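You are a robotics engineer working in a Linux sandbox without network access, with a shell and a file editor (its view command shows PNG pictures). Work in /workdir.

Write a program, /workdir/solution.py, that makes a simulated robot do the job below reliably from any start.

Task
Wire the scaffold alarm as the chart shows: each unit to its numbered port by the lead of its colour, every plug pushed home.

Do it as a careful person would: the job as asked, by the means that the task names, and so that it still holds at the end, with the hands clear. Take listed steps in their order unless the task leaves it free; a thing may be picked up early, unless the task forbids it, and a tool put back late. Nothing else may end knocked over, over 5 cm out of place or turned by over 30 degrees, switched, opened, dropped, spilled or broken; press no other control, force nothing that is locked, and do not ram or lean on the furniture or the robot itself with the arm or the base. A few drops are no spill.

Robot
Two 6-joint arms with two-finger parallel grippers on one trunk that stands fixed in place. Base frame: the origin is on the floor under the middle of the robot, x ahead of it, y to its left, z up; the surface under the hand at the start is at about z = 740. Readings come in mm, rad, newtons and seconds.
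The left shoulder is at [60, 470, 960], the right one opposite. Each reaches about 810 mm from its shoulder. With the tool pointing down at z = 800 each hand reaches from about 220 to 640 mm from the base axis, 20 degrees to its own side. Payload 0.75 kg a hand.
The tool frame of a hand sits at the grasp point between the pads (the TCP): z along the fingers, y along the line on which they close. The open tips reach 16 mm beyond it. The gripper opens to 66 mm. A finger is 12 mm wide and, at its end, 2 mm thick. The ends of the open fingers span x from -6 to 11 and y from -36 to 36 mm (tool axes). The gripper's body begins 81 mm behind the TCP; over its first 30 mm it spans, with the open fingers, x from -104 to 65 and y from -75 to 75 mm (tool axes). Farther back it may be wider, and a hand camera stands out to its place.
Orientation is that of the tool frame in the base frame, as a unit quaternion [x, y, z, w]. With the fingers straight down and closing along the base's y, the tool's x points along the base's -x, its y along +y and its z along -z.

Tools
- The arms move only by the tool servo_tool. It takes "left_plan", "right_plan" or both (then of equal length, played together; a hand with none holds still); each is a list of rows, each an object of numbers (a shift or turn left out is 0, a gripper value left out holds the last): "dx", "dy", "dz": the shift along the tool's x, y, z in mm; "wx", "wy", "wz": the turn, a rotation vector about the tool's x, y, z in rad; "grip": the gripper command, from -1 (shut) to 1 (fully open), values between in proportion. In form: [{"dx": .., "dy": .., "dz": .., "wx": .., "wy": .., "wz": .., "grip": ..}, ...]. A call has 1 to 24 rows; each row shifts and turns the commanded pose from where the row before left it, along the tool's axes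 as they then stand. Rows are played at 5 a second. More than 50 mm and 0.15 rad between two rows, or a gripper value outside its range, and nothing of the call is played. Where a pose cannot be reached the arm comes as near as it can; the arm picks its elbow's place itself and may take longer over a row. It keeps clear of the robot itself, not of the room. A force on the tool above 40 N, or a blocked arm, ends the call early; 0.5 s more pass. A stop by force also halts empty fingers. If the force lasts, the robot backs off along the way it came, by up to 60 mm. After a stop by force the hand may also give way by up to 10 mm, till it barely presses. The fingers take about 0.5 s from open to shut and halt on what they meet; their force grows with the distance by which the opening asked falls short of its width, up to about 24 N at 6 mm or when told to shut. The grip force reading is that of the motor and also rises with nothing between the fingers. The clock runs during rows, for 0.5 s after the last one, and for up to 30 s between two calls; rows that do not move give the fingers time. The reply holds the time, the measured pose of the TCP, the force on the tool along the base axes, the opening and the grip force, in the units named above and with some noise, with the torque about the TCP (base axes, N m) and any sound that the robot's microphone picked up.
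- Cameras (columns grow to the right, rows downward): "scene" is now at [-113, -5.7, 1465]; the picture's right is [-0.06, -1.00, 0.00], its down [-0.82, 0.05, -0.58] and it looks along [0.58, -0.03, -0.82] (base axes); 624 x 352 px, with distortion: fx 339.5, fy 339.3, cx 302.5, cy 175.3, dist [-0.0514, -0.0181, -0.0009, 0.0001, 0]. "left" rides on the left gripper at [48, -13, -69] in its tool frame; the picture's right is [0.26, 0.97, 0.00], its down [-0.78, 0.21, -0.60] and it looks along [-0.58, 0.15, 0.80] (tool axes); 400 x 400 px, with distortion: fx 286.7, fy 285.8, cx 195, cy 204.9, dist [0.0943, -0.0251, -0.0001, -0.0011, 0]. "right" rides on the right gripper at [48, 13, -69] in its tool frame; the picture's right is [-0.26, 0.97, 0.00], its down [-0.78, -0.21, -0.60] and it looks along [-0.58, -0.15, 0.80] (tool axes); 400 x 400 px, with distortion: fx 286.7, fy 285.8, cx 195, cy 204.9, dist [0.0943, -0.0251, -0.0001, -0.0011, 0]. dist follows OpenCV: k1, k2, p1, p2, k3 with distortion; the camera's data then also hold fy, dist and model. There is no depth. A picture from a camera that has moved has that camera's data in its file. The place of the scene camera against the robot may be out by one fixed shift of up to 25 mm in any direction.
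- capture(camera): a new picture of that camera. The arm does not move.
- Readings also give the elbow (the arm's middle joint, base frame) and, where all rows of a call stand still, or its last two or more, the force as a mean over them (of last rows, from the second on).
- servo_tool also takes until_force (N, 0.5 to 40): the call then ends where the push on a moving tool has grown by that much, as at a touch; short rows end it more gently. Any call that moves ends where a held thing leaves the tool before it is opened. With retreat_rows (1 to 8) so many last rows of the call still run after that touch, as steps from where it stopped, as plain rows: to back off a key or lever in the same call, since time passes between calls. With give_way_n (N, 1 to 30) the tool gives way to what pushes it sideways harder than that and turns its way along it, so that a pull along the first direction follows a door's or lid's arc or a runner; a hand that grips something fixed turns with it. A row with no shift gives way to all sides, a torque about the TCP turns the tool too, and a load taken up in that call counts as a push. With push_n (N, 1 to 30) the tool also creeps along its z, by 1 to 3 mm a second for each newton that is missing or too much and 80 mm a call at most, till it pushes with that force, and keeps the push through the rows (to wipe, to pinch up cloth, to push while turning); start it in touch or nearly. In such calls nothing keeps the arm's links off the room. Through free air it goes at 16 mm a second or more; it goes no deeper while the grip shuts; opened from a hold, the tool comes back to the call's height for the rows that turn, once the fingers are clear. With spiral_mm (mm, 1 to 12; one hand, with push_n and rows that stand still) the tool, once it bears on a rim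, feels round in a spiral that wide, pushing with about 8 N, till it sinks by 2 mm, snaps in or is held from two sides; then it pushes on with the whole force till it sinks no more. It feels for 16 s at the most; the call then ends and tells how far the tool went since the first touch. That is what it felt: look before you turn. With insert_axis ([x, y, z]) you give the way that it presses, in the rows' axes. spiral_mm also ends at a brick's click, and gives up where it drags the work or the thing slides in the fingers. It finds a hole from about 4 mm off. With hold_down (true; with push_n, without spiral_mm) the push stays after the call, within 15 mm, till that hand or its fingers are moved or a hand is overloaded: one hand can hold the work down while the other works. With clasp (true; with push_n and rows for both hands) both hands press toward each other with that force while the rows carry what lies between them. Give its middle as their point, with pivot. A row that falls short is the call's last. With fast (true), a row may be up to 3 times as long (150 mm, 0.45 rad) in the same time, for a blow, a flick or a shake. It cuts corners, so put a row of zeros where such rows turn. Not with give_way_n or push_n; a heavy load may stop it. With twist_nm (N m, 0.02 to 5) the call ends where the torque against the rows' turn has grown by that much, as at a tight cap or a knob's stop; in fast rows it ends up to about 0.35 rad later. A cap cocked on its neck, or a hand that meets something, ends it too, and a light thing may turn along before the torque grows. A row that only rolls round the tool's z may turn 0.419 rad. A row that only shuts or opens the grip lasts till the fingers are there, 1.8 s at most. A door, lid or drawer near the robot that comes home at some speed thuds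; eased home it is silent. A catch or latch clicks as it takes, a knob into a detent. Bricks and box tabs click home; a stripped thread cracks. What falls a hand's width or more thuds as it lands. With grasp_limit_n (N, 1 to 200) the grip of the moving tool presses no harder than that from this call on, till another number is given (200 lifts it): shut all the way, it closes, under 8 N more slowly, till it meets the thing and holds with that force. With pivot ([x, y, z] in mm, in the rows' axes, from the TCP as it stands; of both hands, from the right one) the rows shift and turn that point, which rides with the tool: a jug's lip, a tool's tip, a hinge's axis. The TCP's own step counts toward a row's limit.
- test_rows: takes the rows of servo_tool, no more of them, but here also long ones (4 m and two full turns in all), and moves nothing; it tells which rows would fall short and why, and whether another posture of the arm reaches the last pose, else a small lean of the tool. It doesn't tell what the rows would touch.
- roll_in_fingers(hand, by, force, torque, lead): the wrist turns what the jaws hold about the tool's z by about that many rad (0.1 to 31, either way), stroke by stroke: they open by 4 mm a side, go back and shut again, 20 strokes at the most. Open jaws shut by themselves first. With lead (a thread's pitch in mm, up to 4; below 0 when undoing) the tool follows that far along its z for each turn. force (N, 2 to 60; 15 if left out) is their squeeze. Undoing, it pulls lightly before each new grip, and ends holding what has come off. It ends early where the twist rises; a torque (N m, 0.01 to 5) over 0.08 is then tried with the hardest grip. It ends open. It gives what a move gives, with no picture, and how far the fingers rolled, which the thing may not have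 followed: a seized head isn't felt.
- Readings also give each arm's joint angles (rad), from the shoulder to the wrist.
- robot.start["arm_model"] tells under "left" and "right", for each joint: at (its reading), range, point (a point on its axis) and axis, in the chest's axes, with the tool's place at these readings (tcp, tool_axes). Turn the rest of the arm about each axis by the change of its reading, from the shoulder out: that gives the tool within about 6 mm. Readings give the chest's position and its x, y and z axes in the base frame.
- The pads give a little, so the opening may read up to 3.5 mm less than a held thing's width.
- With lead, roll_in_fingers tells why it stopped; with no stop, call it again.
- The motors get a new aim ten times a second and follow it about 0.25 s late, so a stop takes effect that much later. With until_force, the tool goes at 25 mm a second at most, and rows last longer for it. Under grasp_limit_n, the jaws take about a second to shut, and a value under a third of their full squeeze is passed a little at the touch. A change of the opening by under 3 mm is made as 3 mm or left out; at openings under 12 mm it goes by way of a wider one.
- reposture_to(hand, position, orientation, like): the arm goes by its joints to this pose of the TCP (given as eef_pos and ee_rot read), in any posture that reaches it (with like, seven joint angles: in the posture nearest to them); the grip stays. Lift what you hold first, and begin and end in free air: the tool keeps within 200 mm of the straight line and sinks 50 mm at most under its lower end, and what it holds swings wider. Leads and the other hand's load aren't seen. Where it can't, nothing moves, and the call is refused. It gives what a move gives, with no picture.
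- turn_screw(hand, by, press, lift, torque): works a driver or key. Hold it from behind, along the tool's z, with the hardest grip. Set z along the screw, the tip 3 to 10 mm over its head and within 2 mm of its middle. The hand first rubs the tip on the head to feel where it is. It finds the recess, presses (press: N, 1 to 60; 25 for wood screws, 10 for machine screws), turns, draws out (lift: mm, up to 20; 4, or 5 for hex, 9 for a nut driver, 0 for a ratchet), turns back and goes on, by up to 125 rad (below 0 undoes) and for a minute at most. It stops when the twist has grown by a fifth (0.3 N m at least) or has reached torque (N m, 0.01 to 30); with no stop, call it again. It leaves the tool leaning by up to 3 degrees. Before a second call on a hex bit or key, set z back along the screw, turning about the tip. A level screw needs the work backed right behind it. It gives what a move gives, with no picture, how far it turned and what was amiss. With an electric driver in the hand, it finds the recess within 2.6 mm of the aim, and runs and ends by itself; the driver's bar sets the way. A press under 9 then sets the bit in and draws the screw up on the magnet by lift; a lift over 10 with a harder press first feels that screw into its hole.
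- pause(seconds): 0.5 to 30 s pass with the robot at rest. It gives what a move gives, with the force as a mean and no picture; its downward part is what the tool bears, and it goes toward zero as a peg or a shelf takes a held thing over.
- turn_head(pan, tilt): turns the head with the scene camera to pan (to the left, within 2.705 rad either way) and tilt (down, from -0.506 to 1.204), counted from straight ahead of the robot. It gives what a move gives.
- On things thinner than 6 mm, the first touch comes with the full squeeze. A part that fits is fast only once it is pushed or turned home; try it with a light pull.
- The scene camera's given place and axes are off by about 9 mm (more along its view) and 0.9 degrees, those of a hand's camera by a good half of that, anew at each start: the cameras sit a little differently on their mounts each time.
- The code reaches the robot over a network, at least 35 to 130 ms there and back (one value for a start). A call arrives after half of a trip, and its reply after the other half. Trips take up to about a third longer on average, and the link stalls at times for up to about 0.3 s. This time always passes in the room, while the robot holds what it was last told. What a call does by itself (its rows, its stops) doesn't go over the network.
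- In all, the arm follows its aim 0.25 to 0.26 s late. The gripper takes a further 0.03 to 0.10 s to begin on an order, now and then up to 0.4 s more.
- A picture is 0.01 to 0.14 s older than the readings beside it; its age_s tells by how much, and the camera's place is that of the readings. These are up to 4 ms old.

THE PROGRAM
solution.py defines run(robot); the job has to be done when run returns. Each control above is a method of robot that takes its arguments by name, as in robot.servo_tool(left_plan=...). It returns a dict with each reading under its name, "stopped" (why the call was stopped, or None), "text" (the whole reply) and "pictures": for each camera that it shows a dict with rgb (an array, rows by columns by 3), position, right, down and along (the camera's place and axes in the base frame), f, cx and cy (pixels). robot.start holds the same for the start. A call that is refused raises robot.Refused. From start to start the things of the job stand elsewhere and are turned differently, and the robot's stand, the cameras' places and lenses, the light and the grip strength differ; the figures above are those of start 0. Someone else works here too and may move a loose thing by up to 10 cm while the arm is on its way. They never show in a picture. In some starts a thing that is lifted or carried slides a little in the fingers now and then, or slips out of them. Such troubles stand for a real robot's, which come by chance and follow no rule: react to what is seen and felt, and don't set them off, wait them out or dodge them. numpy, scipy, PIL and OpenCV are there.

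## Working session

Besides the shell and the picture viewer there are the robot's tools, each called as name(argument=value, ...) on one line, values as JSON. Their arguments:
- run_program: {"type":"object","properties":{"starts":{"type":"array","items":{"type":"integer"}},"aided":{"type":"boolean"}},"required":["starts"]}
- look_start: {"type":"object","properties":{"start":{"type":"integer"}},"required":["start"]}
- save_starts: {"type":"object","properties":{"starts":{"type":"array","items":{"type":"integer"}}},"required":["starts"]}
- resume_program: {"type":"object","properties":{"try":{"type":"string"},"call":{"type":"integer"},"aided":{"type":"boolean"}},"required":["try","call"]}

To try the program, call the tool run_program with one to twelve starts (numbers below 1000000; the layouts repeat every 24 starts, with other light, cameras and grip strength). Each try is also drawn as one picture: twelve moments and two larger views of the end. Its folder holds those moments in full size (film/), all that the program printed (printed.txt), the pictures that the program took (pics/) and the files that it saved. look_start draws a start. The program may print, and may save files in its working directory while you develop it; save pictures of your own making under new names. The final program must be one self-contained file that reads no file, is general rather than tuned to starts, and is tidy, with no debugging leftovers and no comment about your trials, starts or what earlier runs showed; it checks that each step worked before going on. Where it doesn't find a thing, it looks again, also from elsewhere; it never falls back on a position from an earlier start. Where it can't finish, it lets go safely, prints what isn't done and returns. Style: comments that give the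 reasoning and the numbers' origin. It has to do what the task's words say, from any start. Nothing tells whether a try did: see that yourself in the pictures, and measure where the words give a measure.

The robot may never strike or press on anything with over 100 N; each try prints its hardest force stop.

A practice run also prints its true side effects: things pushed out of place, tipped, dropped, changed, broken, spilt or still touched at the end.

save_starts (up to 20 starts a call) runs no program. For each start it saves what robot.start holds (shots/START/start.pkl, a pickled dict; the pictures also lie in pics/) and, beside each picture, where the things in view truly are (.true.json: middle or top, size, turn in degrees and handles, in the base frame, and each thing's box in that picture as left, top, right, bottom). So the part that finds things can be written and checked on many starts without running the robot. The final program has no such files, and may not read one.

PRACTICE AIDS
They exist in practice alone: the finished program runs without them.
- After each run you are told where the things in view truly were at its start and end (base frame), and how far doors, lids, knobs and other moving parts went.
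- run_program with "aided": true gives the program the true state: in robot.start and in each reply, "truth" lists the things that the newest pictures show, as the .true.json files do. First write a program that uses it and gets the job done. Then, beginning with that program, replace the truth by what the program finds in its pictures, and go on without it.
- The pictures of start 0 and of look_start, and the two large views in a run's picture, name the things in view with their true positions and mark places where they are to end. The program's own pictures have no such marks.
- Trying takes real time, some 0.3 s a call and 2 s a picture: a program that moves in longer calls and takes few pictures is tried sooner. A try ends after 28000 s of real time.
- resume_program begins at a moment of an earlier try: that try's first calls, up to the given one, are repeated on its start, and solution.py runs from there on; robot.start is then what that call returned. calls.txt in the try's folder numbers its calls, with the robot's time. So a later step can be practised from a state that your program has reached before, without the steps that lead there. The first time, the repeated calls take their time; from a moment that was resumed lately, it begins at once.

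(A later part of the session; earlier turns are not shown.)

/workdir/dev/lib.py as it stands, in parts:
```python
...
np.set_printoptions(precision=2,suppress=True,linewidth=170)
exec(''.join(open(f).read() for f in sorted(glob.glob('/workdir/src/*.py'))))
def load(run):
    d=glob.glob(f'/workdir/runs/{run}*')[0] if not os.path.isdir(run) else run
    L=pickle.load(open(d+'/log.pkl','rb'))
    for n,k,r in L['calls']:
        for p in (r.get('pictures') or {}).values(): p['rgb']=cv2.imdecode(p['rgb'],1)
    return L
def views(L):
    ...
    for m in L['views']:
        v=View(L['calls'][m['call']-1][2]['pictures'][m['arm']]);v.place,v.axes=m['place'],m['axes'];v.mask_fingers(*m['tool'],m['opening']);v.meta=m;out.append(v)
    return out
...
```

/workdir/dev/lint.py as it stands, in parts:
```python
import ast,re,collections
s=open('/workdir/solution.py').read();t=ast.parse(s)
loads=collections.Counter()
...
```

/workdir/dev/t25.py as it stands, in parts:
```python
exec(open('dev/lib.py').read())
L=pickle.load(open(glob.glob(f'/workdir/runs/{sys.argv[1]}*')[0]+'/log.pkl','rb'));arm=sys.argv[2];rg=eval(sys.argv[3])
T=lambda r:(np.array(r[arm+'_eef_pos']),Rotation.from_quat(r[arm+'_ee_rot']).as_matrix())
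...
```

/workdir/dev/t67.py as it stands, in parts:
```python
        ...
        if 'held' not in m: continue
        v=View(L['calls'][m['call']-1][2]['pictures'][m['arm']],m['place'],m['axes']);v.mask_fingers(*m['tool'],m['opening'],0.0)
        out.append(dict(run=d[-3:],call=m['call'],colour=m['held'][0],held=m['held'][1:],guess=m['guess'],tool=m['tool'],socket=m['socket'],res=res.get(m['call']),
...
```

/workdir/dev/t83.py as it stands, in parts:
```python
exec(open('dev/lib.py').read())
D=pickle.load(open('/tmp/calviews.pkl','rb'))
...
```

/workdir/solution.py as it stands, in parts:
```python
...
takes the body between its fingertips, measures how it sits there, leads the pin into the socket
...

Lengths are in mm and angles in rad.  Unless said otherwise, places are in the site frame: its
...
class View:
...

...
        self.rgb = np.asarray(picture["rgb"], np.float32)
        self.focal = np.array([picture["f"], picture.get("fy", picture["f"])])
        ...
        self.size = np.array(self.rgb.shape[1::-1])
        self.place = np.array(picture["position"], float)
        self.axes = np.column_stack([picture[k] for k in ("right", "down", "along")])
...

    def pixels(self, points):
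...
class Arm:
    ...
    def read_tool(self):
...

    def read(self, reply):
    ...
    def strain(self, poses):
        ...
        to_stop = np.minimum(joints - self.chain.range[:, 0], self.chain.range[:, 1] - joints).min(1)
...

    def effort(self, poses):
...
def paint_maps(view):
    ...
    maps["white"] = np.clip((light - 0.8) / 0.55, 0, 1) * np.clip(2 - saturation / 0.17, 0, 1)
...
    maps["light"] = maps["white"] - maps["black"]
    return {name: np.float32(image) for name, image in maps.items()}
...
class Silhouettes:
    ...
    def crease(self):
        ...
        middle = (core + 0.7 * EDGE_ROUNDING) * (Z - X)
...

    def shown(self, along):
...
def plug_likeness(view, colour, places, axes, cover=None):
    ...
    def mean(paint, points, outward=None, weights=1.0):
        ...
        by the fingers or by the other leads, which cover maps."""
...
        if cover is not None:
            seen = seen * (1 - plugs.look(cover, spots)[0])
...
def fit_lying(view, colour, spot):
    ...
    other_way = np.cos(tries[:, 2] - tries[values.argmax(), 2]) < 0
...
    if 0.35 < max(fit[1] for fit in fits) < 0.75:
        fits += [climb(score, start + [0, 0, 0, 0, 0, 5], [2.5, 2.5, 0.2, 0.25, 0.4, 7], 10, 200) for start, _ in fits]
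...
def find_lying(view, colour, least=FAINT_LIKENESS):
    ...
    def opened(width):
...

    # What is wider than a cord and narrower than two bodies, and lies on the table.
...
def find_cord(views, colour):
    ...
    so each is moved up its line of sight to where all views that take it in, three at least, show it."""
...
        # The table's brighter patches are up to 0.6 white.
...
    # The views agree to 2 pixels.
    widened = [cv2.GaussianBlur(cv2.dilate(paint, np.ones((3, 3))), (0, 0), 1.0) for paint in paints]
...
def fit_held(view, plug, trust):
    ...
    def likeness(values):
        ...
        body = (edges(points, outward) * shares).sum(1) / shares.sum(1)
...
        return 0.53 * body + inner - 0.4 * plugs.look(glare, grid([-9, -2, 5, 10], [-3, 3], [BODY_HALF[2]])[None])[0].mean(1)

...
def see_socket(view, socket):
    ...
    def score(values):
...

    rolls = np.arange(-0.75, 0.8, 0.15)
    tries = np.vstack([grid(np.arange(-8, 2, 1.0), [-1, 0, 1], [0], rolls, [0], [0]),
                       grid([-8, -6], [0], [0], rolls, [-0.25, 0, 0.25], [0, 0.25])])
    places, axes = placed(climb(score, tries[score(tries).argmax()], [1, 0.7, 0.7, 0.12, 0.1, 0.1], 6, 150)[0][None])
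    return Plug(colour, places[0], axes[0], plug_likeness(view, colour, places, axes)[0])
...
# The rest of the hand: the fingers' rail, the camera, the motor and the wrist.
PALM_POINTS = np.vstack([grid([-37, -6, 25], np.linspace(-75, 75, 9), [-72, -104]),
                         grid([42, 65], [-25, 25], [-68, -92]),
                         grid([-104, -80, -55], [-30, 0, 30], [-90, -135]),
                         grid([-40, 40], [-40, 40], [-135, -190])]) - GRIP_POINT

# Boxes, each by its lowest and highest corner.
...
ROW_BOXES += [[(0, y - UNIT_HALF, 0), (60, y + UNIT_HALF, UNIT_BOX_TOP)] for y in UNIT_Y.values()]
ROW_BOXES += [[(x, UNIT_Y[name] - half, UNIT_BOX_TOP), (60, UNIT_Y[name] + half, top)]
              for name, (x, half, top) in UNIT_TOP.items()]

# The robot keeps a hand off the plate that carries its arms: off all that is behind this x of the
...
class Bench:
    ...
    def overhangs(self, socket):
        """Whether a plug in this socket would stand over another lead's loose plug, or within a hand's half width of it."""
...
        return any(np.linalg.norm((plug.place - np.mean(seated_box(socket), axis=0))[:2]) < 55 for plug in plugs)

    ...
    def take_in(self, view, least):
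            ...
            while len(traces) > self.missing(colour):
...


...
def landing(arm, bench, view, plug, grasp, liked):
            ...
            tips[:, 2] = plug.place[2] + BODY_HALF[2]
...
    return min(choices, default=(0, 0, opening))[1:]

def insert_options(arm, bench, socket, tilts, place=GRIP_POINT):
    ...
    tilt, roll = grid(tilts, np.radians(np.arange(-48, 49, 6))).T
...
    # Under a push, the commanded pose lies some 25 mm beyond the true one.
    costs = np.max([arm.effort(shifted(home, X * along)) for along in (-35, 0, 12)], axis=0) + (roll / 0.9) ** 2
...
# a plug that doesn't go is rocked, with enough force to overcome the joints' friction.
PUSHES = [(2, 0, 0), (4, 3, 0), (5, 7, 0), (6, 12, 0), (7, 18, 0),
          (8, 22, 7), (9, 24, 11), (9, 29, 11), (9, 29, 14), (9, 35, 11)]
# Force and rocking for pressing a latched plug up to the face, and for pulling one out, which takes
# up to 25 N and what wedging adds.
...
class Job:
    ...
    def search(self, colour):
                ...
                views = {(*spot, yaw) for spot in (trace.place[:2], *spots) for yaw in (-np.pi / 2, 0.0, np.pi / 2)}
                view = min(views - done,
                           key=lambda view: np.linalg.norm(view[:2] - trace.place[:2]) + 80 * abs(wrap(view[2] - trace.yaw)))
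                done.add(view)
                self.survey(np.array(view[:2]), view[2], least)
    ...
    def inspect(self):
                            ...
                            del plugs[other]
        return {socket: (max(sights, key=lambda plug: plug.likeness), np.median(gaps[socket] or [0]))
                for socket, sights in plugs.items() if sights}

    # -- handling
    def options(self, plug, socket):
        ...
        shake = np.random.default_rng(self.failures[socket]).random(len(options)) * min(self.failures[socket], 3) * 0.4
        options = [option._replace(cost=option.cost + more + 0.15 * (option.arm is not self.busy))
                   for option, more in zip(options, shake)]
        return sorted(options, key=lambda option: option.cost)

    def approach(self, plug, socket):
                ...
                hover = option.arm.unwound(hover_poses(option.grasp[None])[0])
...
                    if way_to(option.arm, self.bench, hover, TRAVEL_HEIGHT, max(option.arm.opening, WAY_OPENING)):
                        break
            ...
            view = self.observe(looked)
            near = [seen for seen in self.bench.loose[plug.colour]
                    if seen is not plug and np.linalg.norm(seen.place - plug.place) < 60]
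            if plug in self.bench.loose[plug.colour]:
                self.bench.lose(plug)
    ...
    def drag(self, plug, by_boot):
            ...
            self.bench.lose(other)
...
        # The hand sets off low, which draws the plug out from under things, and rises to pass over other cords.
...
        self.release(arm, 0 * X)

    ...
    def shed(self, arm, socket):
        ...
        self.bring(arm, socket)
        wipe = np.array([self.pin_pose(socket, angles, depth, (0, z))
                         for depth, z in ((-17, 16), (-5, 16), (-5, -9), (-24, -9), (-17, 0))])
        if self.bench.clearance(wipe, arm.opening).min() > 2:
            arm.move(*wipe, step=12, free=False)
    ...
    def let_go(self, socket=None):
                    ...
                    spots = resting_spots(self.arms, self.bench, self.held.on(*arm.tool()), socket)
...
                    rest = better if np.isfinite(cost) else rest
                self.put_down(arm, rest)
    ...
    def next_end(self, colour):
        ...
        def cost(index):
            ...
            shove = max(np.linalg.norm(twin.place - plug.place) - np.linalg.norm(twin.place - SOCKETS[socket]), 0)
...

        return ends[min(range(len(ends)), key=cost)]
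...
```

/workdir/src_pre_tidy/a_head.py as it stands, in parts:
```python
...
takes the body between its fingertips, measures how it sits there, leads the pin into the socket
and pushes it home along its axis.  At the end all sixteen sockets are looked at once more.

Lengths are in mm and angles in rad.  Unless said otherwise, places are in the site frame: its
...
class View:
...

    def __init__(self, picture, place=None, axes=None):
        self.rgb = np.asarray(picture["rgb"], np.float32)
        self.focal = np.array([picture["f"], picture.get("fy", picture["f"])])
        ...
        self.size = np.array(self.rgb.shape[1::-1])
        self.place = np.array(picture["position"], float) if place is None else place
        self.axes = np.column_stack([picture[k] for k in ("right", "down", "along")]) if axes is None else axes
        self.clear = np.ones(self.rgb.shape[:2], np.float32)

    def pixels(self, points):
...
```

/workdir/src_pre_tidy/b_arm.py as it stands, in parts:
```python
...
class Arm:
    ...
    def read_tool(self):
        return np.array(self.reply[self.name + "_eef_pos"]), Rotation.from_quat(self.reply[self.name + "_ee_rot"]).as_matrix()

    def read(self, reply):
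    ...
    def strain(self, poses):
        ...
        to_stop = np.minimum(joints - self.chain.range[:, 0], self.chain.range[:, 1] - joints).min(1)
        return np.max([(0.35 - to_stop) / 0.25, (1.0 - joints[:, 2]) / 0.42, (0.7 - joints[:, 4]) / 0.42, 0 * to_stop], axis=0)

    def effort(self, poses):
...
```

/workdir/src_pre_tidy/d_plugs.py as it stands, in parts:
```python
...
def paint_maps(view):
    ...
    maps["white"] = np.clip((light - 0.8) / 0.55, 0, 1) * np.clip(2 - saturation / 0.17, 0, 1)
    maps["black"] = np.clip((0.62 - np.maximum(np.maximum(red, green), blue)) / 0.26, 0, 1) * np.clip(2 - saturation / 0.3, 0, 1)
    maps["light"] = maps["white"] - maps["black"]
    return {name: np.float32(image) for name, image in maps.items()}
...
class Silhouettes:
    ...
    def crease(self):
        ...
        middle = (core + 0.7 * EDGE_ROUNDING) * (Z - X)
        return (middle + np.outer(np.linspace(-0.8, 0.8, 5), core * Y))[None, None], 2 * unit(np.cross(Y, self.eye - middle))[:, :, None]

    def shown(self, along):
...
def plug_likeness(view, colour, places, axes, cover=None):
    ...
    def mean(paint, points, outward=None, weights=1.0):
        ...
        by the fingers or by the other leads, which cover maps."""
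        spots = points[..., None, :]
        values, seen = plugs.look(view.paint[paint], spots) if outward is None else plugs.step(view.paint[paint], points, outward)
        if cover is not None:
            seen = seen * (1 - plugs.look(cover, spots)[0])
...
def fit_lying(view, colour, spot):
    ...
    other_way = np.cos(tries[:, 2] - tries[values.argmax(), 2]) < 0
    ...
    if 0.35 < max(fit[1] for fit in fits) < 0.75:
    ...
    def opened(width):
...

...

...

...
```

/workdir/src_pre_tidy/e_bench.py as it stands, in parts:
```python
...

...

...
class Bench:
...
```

```bash
cd /workdir && rm -rf src_pre_tidy && cp -r src src_pre_tidy && python - <<'E'
import glob
F={p:open(p).read() for p in glob.glob('src/*.py')}
def rep(a,b):
    hit=[p for p in F if a in F[p]]
    assert len(hit)==1 and F[hit[0]].count(a)==1,(a,hit)
    F[hit[0]]=F[hit[0]].replace(a,b)
rep('''        return np.array(self.reply[self.name + "_eef_pos"]), Rotation.from_quat(self.reply[self.name + "_ee_rot"]).as_matrix()
''','''        place, orientation = self.reply[self.name + "_eef_pos"], self.reply[self.name + "_ee_rot"]
        return np.array(place), Rotation.from_quat(orientation).as_matrix()
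''')
rep('''        return np.max([(0.35 - to_stop) / 0.25, (1.0 - joints[:, 2]) / 0.42, (0.7 - joints[:, 4]) / 0.42, 0 * to_stop], axis=0)
''','''        strains = [(0.35 - to_stop) / 0.25, (1.0 - joints[:, 2]) / 0.42, (0.7 - joints[:, 4]) / 0.42]
        return np.max(strains, axis=0, initial=0)
''')
rep('''    maps["black"] = np.clip((0.62 - np.maximum(np.maximum(red, green), blue)) / 0.26, 0, 1) * np.clip(2 - saturation / 0.3, 0, 1)
''','''    maps["black"] = np.clip((0.62 - np.max([red, green, blue], axis=0)) / 0.26, 0, 1) * np.clip(2 - saturation / 0.3, 0, 1)
''')
rep('''        return (middle + np.outer(np.linspace(-0.8, 0.8, 5), core * Y))[None, None], 2 * unit(np.cross(Y, self.eye - middle))[:, :, None]
''','''        points = middle + np.outer(np.linspace(-0.8, 0.8, 5), core * Y)
        return points[None, None], 2 * unit(np.cross(Y, self.eye - middle))[:, :, None]
''')
rep('''        spots = points[..., None, :]
        values, seen = plugs.look(view.paint[paint], spots) if outward is None else plugs.step(view.paint[paint], points, outward)
''','''        image, spots = view.paint[paint], points[..., None, :]
        values, seen = plugs.look(image, spots) if outward is None else plugs.step(image, points, outward)
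''')
rep('''    fits = [climb(score, tries[start], [2.5, 2.5, 0.15, 0.05, 0.1, 0.5], 6, 120) for start in (values.argmax(), (values * other_way).argmax())]
''','''    starts = tries[[values.argmax(), (values * other_way).argmax()]]
    fits = [climb(score, start, [2.5, 2.5, 0.15, 0.05, 0.1, 0.5], 6, 120) for start in starts]
''')
rep('''        return cv2.morphologyEx(flat, cv2.MORPH_OPEN, cv2.getStructuringElement(cv2.MORPH_ELLIPSE, (int(width / pitch) | 1,) * 2))
''','''        disc = cv2.getStructuringElement(cv2.MORPH_ELLIPSE, (int(width / pitch) | 1,) * 2)
        return cv2.morphologyEx(flat, cv2.MORPH_OPEN, disc)
''')
rep('''    # The table's brighter patches are up to 0.6 white.
    paints = [np.clip((view.paint[colour] - 0.6) / 0.12, 0, 1) if colour == "white" else view.paint[colour] for view in views]
''','''    paints = [view.paint[colour] for view in views]
    if colour == "white":
        # The table's brighter patches are up to 0.6 white.
        paints = [np.clip((paint - 0.6) / 0.12, 0, 1) for paint in paints]
''')
rep('''        inner = 0.12 * edges(*plugs.boot()).mean(1) + 0.17 * edges(*plugs.collar())[:, 0] + 0.18 * edges(*plugs.crease())[:, 0]
''','''        boot, collar, crease = (edges(*part).mean(1) for part in (plugs.boot(), plugs.collar(), plugs.crease()))
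        inner = 0.12 * boot + 0.17 * collar + 0.18 * crease
''')
rep('''        return plug_likeness(view, colour, *placed(values)) - values ** 2 @ [0, 0.01, 0.01, 0, 0.3, 0.3] - 0.003 * np.abs(values[:, 0])
''','''        likeness = plug_likeness(view, colour, *placed(values))
        return likeness - values ** 2 @ [0, 0.01, 0.01, 0, 0.3, 0.3] - 0.003 * np.abs(values[:, 0])
''')
rep('''    tries = np.vstack([grid(np.arange(-8, 2, 1.0), [-1, 0, 1], [0], rolls, [0], [0]), grid([-8, -6], [0], [0], rolls, [-0.25, 0, 0.25], [0, 0.25])])
''','''    tries = np.vstack([grid(np.arange(-8, 2, 1.0), [-1, 0, 1], [0], rolls, [0], [0]),
                       grid([-8, -6], [0], [0], rolls, [-0.25, 0, 0.25], [0, 0.25])])
''')
rep('''PALM_POINTS = np.vstack([grid([-37, -6, 25], np.linspace(-75, 75, 9), [-72, -104]), grid([42, 65], [-25, 25], [-68, -92]),
                         grid([-104, -80, -55], [-30, 0, 30], [-90, -135]), grid([-40, 40], [-40, 40], [-135, -190])]) - GRIP_POINT
''','''PALM_POINTS = np.vstack([grid([-37, -6, 25], np.linspace(-75, 75, 9), [-72, -104]),
                         grid([42, 65], [-25, 25], [-68, -92]),
                         grid([-104, -80, -55], [-30, 0, 30], [-90, -135]),
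                         grid([-40, 40], [-40, 40], [-135, -190])]) - GRIP_POINT
''')
rep('''ROW_BOXES += [[(x, UNIT_Y[name] - half, UNIT_BOX_TOP), (60, UNIT_Y[name] + half, top)] for name, (x, half, top) in UNIT_TOP.items()]
''','''ROW_BOXES += [[(x, UNIT_Y[name] - half, UNIT_BOX_TOP), (60, UNIT_Y[name] + half, top)]
              for name, (x, half, top) in UNIT_TOP.items()]
''')
rep('''        plugs = [plug for colour in CHART if socket not in CHART[colour] for plug in self.loose[colour] + self.traces[colour]]
''','''        others = [colour for colour in CHART if socket not in CHART[colour]]
        plugs = [plug for colour in others for plug in self.loose[colour] + self.traces[colour]]
''')
rep('''                traces.remove(min(traces, key=lambda trace: min([np.linalg.norm(trace.place - plug.place) for plug in found], default=0)))
''','''                gaps = [min([np.linalg.norm(trace.place - plug.place) for plug in found], default=0) for trace in traces]
                del traces[np.argmin(gaps)]
''')
rep('''            choices.append((3 * sample(others, view.pixels(tips)).max() + (abs(along - liked) + narrower) / 30, along, opening - narrower))
''','''            cost = 3 * sample(others, view.pixels(tips)).max() + (abs(along - liked) + narrower) / 30
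            choices.append((cost, along, opening - narrower))
''')
rep('''    home = np.column_stack([SOCKETS[socket] - X * BODY_HALF[0] - hand_axes(0.0, tilt, roll) @ (place - GRIP_POINT), 0 * tilt, tilt, roll])
''','''    grips = SOCKETS[socket] - X * BODY_HALF[0] - hand_axes(0.0, tilt, roll) @ (place - GRIP_POINT)
    home = np.column_stack([grips, 0 * tilt, tilt, roll])
''')
rep('''PUSHES = [(2, 0, 0), (4, 3, 0), (5, 7, 0), (6, 12, 0), (7, 18, 0), (8, 22, 7), (9, 24, 11), (9, 29, 11), (9, 29, 14), (9, 35, 11)]
''','''PUSHES = [(2, 0, 0), (4, 3, 0), (5, 7, 0), (6, 12, 0), (7, 18, 0),
          (8, 22, 7), (9, 24, 11), (9, 29, 11), (9, 29, 14), (9, 35, 11)]
''')
rep('''                view = min(views - done, key=lambda view: np.linalg.norm(view[:2] - trace.place[:2]) + 80 * abs(wrap(view[2] - trace.yaw)))
''','''                view = min(views - done,
                           key=lambda view: np.linalg.norm(view[:2] - trace.place[:2]) + 80 * abs(wrap(view[2] - trace.yaw)))
''')
rep('''        return {socket: (max(sights, key=lambda plug: plug.likeness), np.median(gaps[socket] or [0])) for socket, sights in plugs.items() if sights}
''','''        return {socket: (max(sights, key=lambda plug: plug.likeness), np.median(gaps[socket] or [0]))
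                for socket, sights in plugs.items() if sights}
''')
rep('''        options = [option._replace(cost=option.cost + more + 0.15 * (option.arm is not self.busy)) for option, more in zip(options, shake)]
''','''        options = [option._replace(cost=option.cost + more + 0.15 * (option.arm is not self.busy))
                   for option, more in zip(options, shake)]
''')
rep('''                change = hover - option.arm.pose()
                if looked is not option.arm or np.linalg.norm(change[:3]) > 25 or np.any(np.abs(change[3:]) > [0.45, 0.3, 0.3]):
''','''                change = np.abs(hover - option.arm.pose())
                if looked is not option.arm or np.linalg.norm(change[:3]) > 25 or np.any(change[3:] > [0.45, 0.3, 0.3]):
''')
rep('''            near = [seen for seen in self.bench.loose[plug.colour] if seen is not plug and np.linalg.norm(seen.place - plug.place) < 60]
''','''            near = [seen for seen in self.bench.loose[plug.colour]
                    if seen is not plug and np.linalg.norm(seen.place - plug.place) < 60]
''')
rep('''        self.bench.traces[colour].append(Plug(colour, end[:3] + unit(spot - end[:3]) * np.linalg.norm(spot - piece.place), plug.axes))
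''','''        trailing = unit(spot - end[:3]) * np.linalg.norm(spot - piece.place)
        self.bench.traces[colour].append(Plug(colour, end[:3] + trailing, plug.axes))
''')
rep('''        arm.move(shifted(grasp, 15 * Z), shifted(end, 0.3 * np.linalg.norm((end - grasp)[:2]) * Z), shifted(end, 15 * Z), step=15, free=False)
''','''        rise = 0.3 * np.linalg.norm((end - grasp)[:2])
        arm.move(shifted(grasp, 15 * Z), shifted(end, rise * Z), shifted(end, 15 * Z), step=15, free=False)
''')
rep('''        wipe = np.array([self.pin_pose(socket, angles, depth, (0, z)) for depth, z in ((-17, 16), (-5, 16), (-5, -9), (-24, -9), (-17, 0))])
''','''        wipe = np.array([self.pin_pose(socket, angles, depth, (0, z))
                         for depth, z in ((-17, 16), (-5, 16), (-5, -9), (-24, -9), (-17, 0))])
''')
rep('''                    better, cost = resting_pose(arm, self.bench, spots, turned, np.clip(self.held.pitch * np.cos(turned), 0, 0.6))
''','''                    level = np.clip(self.held.pitch * np.cos(turned), 0, 0.6)
                    better, cost = resting_pose(arm, self.bench, spots, turned, level)
''')
rep('''            return self.failures[socket] + costs[index] + shove / 100 * (1 + min(costs[index - 1], 4)) - 3 * self.bench.threatened(plug)
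''','''            harm = shove / 100 * (1 + min(costs[index - 1], 4))
            return self.failures[socket] + costs[index] + harm - 3 * self.bench.threatened(plug)
''')
rep('''    def __init__(self, picture, place=None, axes=None):
''','''    def __init__(self, picture):
''')
rep('''np.array(picture["position"], float) if place is None else place''','''np.array(picture["position"], float)''')
rep('''for k in ("right", "down", "along")]) if axes is None else axes''','''for k in ("right", "down", "along")])''')
rep('''        self.clear = np.ones(self.rgb.shape[:2], np.float32)
''','''        # Which pixels nothing of the robot hides and, once asked for, the maps of the leads' colours.
        self.clear, self.paint = np.ones(self.rgb.shape[:2], np.float32), None
''')
rep('''and pushes it home along its axis.  At the end all sixteen sockets are looked at once more.
''','''and pushes it home along its axis.  A plug that can't be taken where it lies is first drawn into
the open by its cord.  At the end all sixteen sockets are looked at once more, and mended.
''')
for p,s in F.items(): open(p,'w').write(s)
s=open('dev/lib.py').read()
s=s.replace("v=View(L['calls'][m['call']-1][2]['pictures'][m['arm']],m['place'],m['axes']);","v=View(L['calls'][m['call']-1][2]['pictures'][m['arm']]);v.place,v.axes=m['place'],m['axes'];")
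open('dev/lib.py','w').write(s)
E
./build.sh; python dev/lint.py; cat dev/wrap.py
cat > dev/replay.py <<'E'
# replay.py RUN: feed a logged try's replies to the current solution.py and compare its calls
import sys,pickle,glob,cv2,numpy as np,os
d=glob.glob(f'/workdir/runs/{sys.argv[1]}*')[0];L=pickle.load(open(d+'/log.pkl','rb'))
for n,k,r in L['calls']:
    for p in (r.get('pictures') or {}).values(): p['rgb']=cv2.imdecode(p['rgb'],1)
G={};exec(open('/workdir/solution.py').read(),G)
def flat(x):
    if isinstance(x,dict): return [v for k in sorted(x) for v in flat(x[k])]
    if isinstance(x,(list,tuple)): return [v for y in x for v in flat(y)]
    return [] if isinstance(x,str) else [float(x)]
class R:
    start=L['start'];i=0;worst=0;odd=0
    class Refused(Exception): pass
    def __getattr__(s,n):
        def f(**k):
            m,kk,r=L['calls'][s.i];s.i+=1
            assert m==n,(s.i,m,n)
            a,b=flat(k),flat(kk)
            if len(a)!=len(b): s.odd+=1
            elif a: s.worst=max(s.worst,np.abs(np.subtract(a,b)).max())
            return r
        return f
r=R();G['run'](r);print(d,r.i,'of',len(L['calls']),'calls; largest difference',r.worst,'other lengths',r.odd)
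E
```

```text
2157 solution.py


# ---- development logging
import pickle, time
np.set_printoptions(precision=2, suppress=True, linewidth=170)
_VIEWS, _CALLS = [], []
_run, _look = run, Arm.look
def _logged_look(self, *a, **k):
    v = _look(self, *a, **k)
    _VIEWS.append(dict(call=len(_CALLS), arm=self.name, place=v.place.copy(), axes=v.axes.copy(), tool=self.tool(), opening=self.opening,
                       joints=self.joints.copy(), cal=self.calibration.values.copy(), pose=self.pose()))
    return v
Arm.look = _logged_look
class _Proxy:
    def __init__(s, r): s._r = r; s.start = r.start; s.Refused = r.Refused
    def __getattr__(s, n):
        f = getattr(s._r, n)
        def g(**k):
            r = f(**k); _CALLS.append((n, k, r)); return r
        return g
_print = print
_DBG = open('dbg.txt', 'w', buffering=1)
def print(*a, **k):
    _print(f'[{len(_CALLS)}]', *a, **k, file=_DBG)
    if isinstance(a[0], str) and a[0][:1].isupper() and a[0] != 'PLUG' or a[0] == 'cpu': _print(f'[{len(_CALLS)}]', *[str(x)[:110] for x in a], **k)
def note(held, guess, socket):
    _VIEWS[-1].update(held=(held.colour, held.place, held.axes), guess=(guess.place, guess.axes), socket=socket)
def run(robot):
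    t = time.process_time()
    try: _run(_Proxy(robot))
    except Exception:
        import traceback; traceback.print_exc(file=_DBG); raise
    finally:
        print('cpu', round(time.process_time() - t), 'pics', len(_VIEWS))
        if not globals().get('OFFLINE'):
            import io
            for n, k, r in _CALLS:
                for p in (r.get('pictures') or {}).values():
                    p['rgb'] = cv2.imencode('.png', np.asarray(p['rgb'], np.uint8))[1]
            pickle.dump(dict(start=robot.start, calls=_CALLS, views=_VIEWS), open('log.pkl', 'wb'))
```

```bash
cd /workdir && (timeout 550 python dev/replay.py 037_start1448 > /tmp/o0 2>&1 & timeout 550 python dev/replay.py 037_start1459 > /tmp/o1 2>&1; wait); tail -4 /tmp/o0 /tmp/o1 | cut -c1-200
```

```text
tail: option used in invalid context -- 4
```

```bash
cd /workdir && cat /tmp/o0 | tail -n 3 | cut -c1-200; sed -i "s/            m,kk,r=L\['calls'\]\[s.i\];s.i+=1/            while n!='capture' and L['calls'][s.i][0]=='capture': s.i+=1\n            m,kk,r=L['calls'][s.i];s.i+=1/" dev/replay.py && (timeout 550 python dev/replay.py 037_start1448 > /tmp/o0 2>&1 & timeout 550 python dev/replay.py 037_start1459 > /tmp/o1 2>&1; wait); for f in /tmp/o0 /tmp/o1; do tail -n 4 $f | cut -c1-200; done
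```

```text
    assert m==n,(s.i,m,n)
           ^^^^
AssertionError: (89, 'capture', 'servo_tool')
Trying again: something holds the hand off port 4
The hand is not clear yet: the right hand did not get where it was sent
All sixteen plugs are home.
/workdir/runs/037_start1448 671 of 671 calls; largest difference 0.1465525225164832 other lengths 0
The plug in port 4 is not home.
All sixteen plugs are home.
/workdir/runs/037_start1459 663 of 663 calls; largest difference 1.4843015966796433 other lengths 0
```

```bash
cd /workdir && ./build.sh && rm -rf src_038 src_pre_tidy && cp -r src src_038 && cp solution.py final_038.py && md5sum solution.py
```

```text
2157 solution.py
d3a0b635ae76710792b2d9f2c970d3a9  solution.py
```

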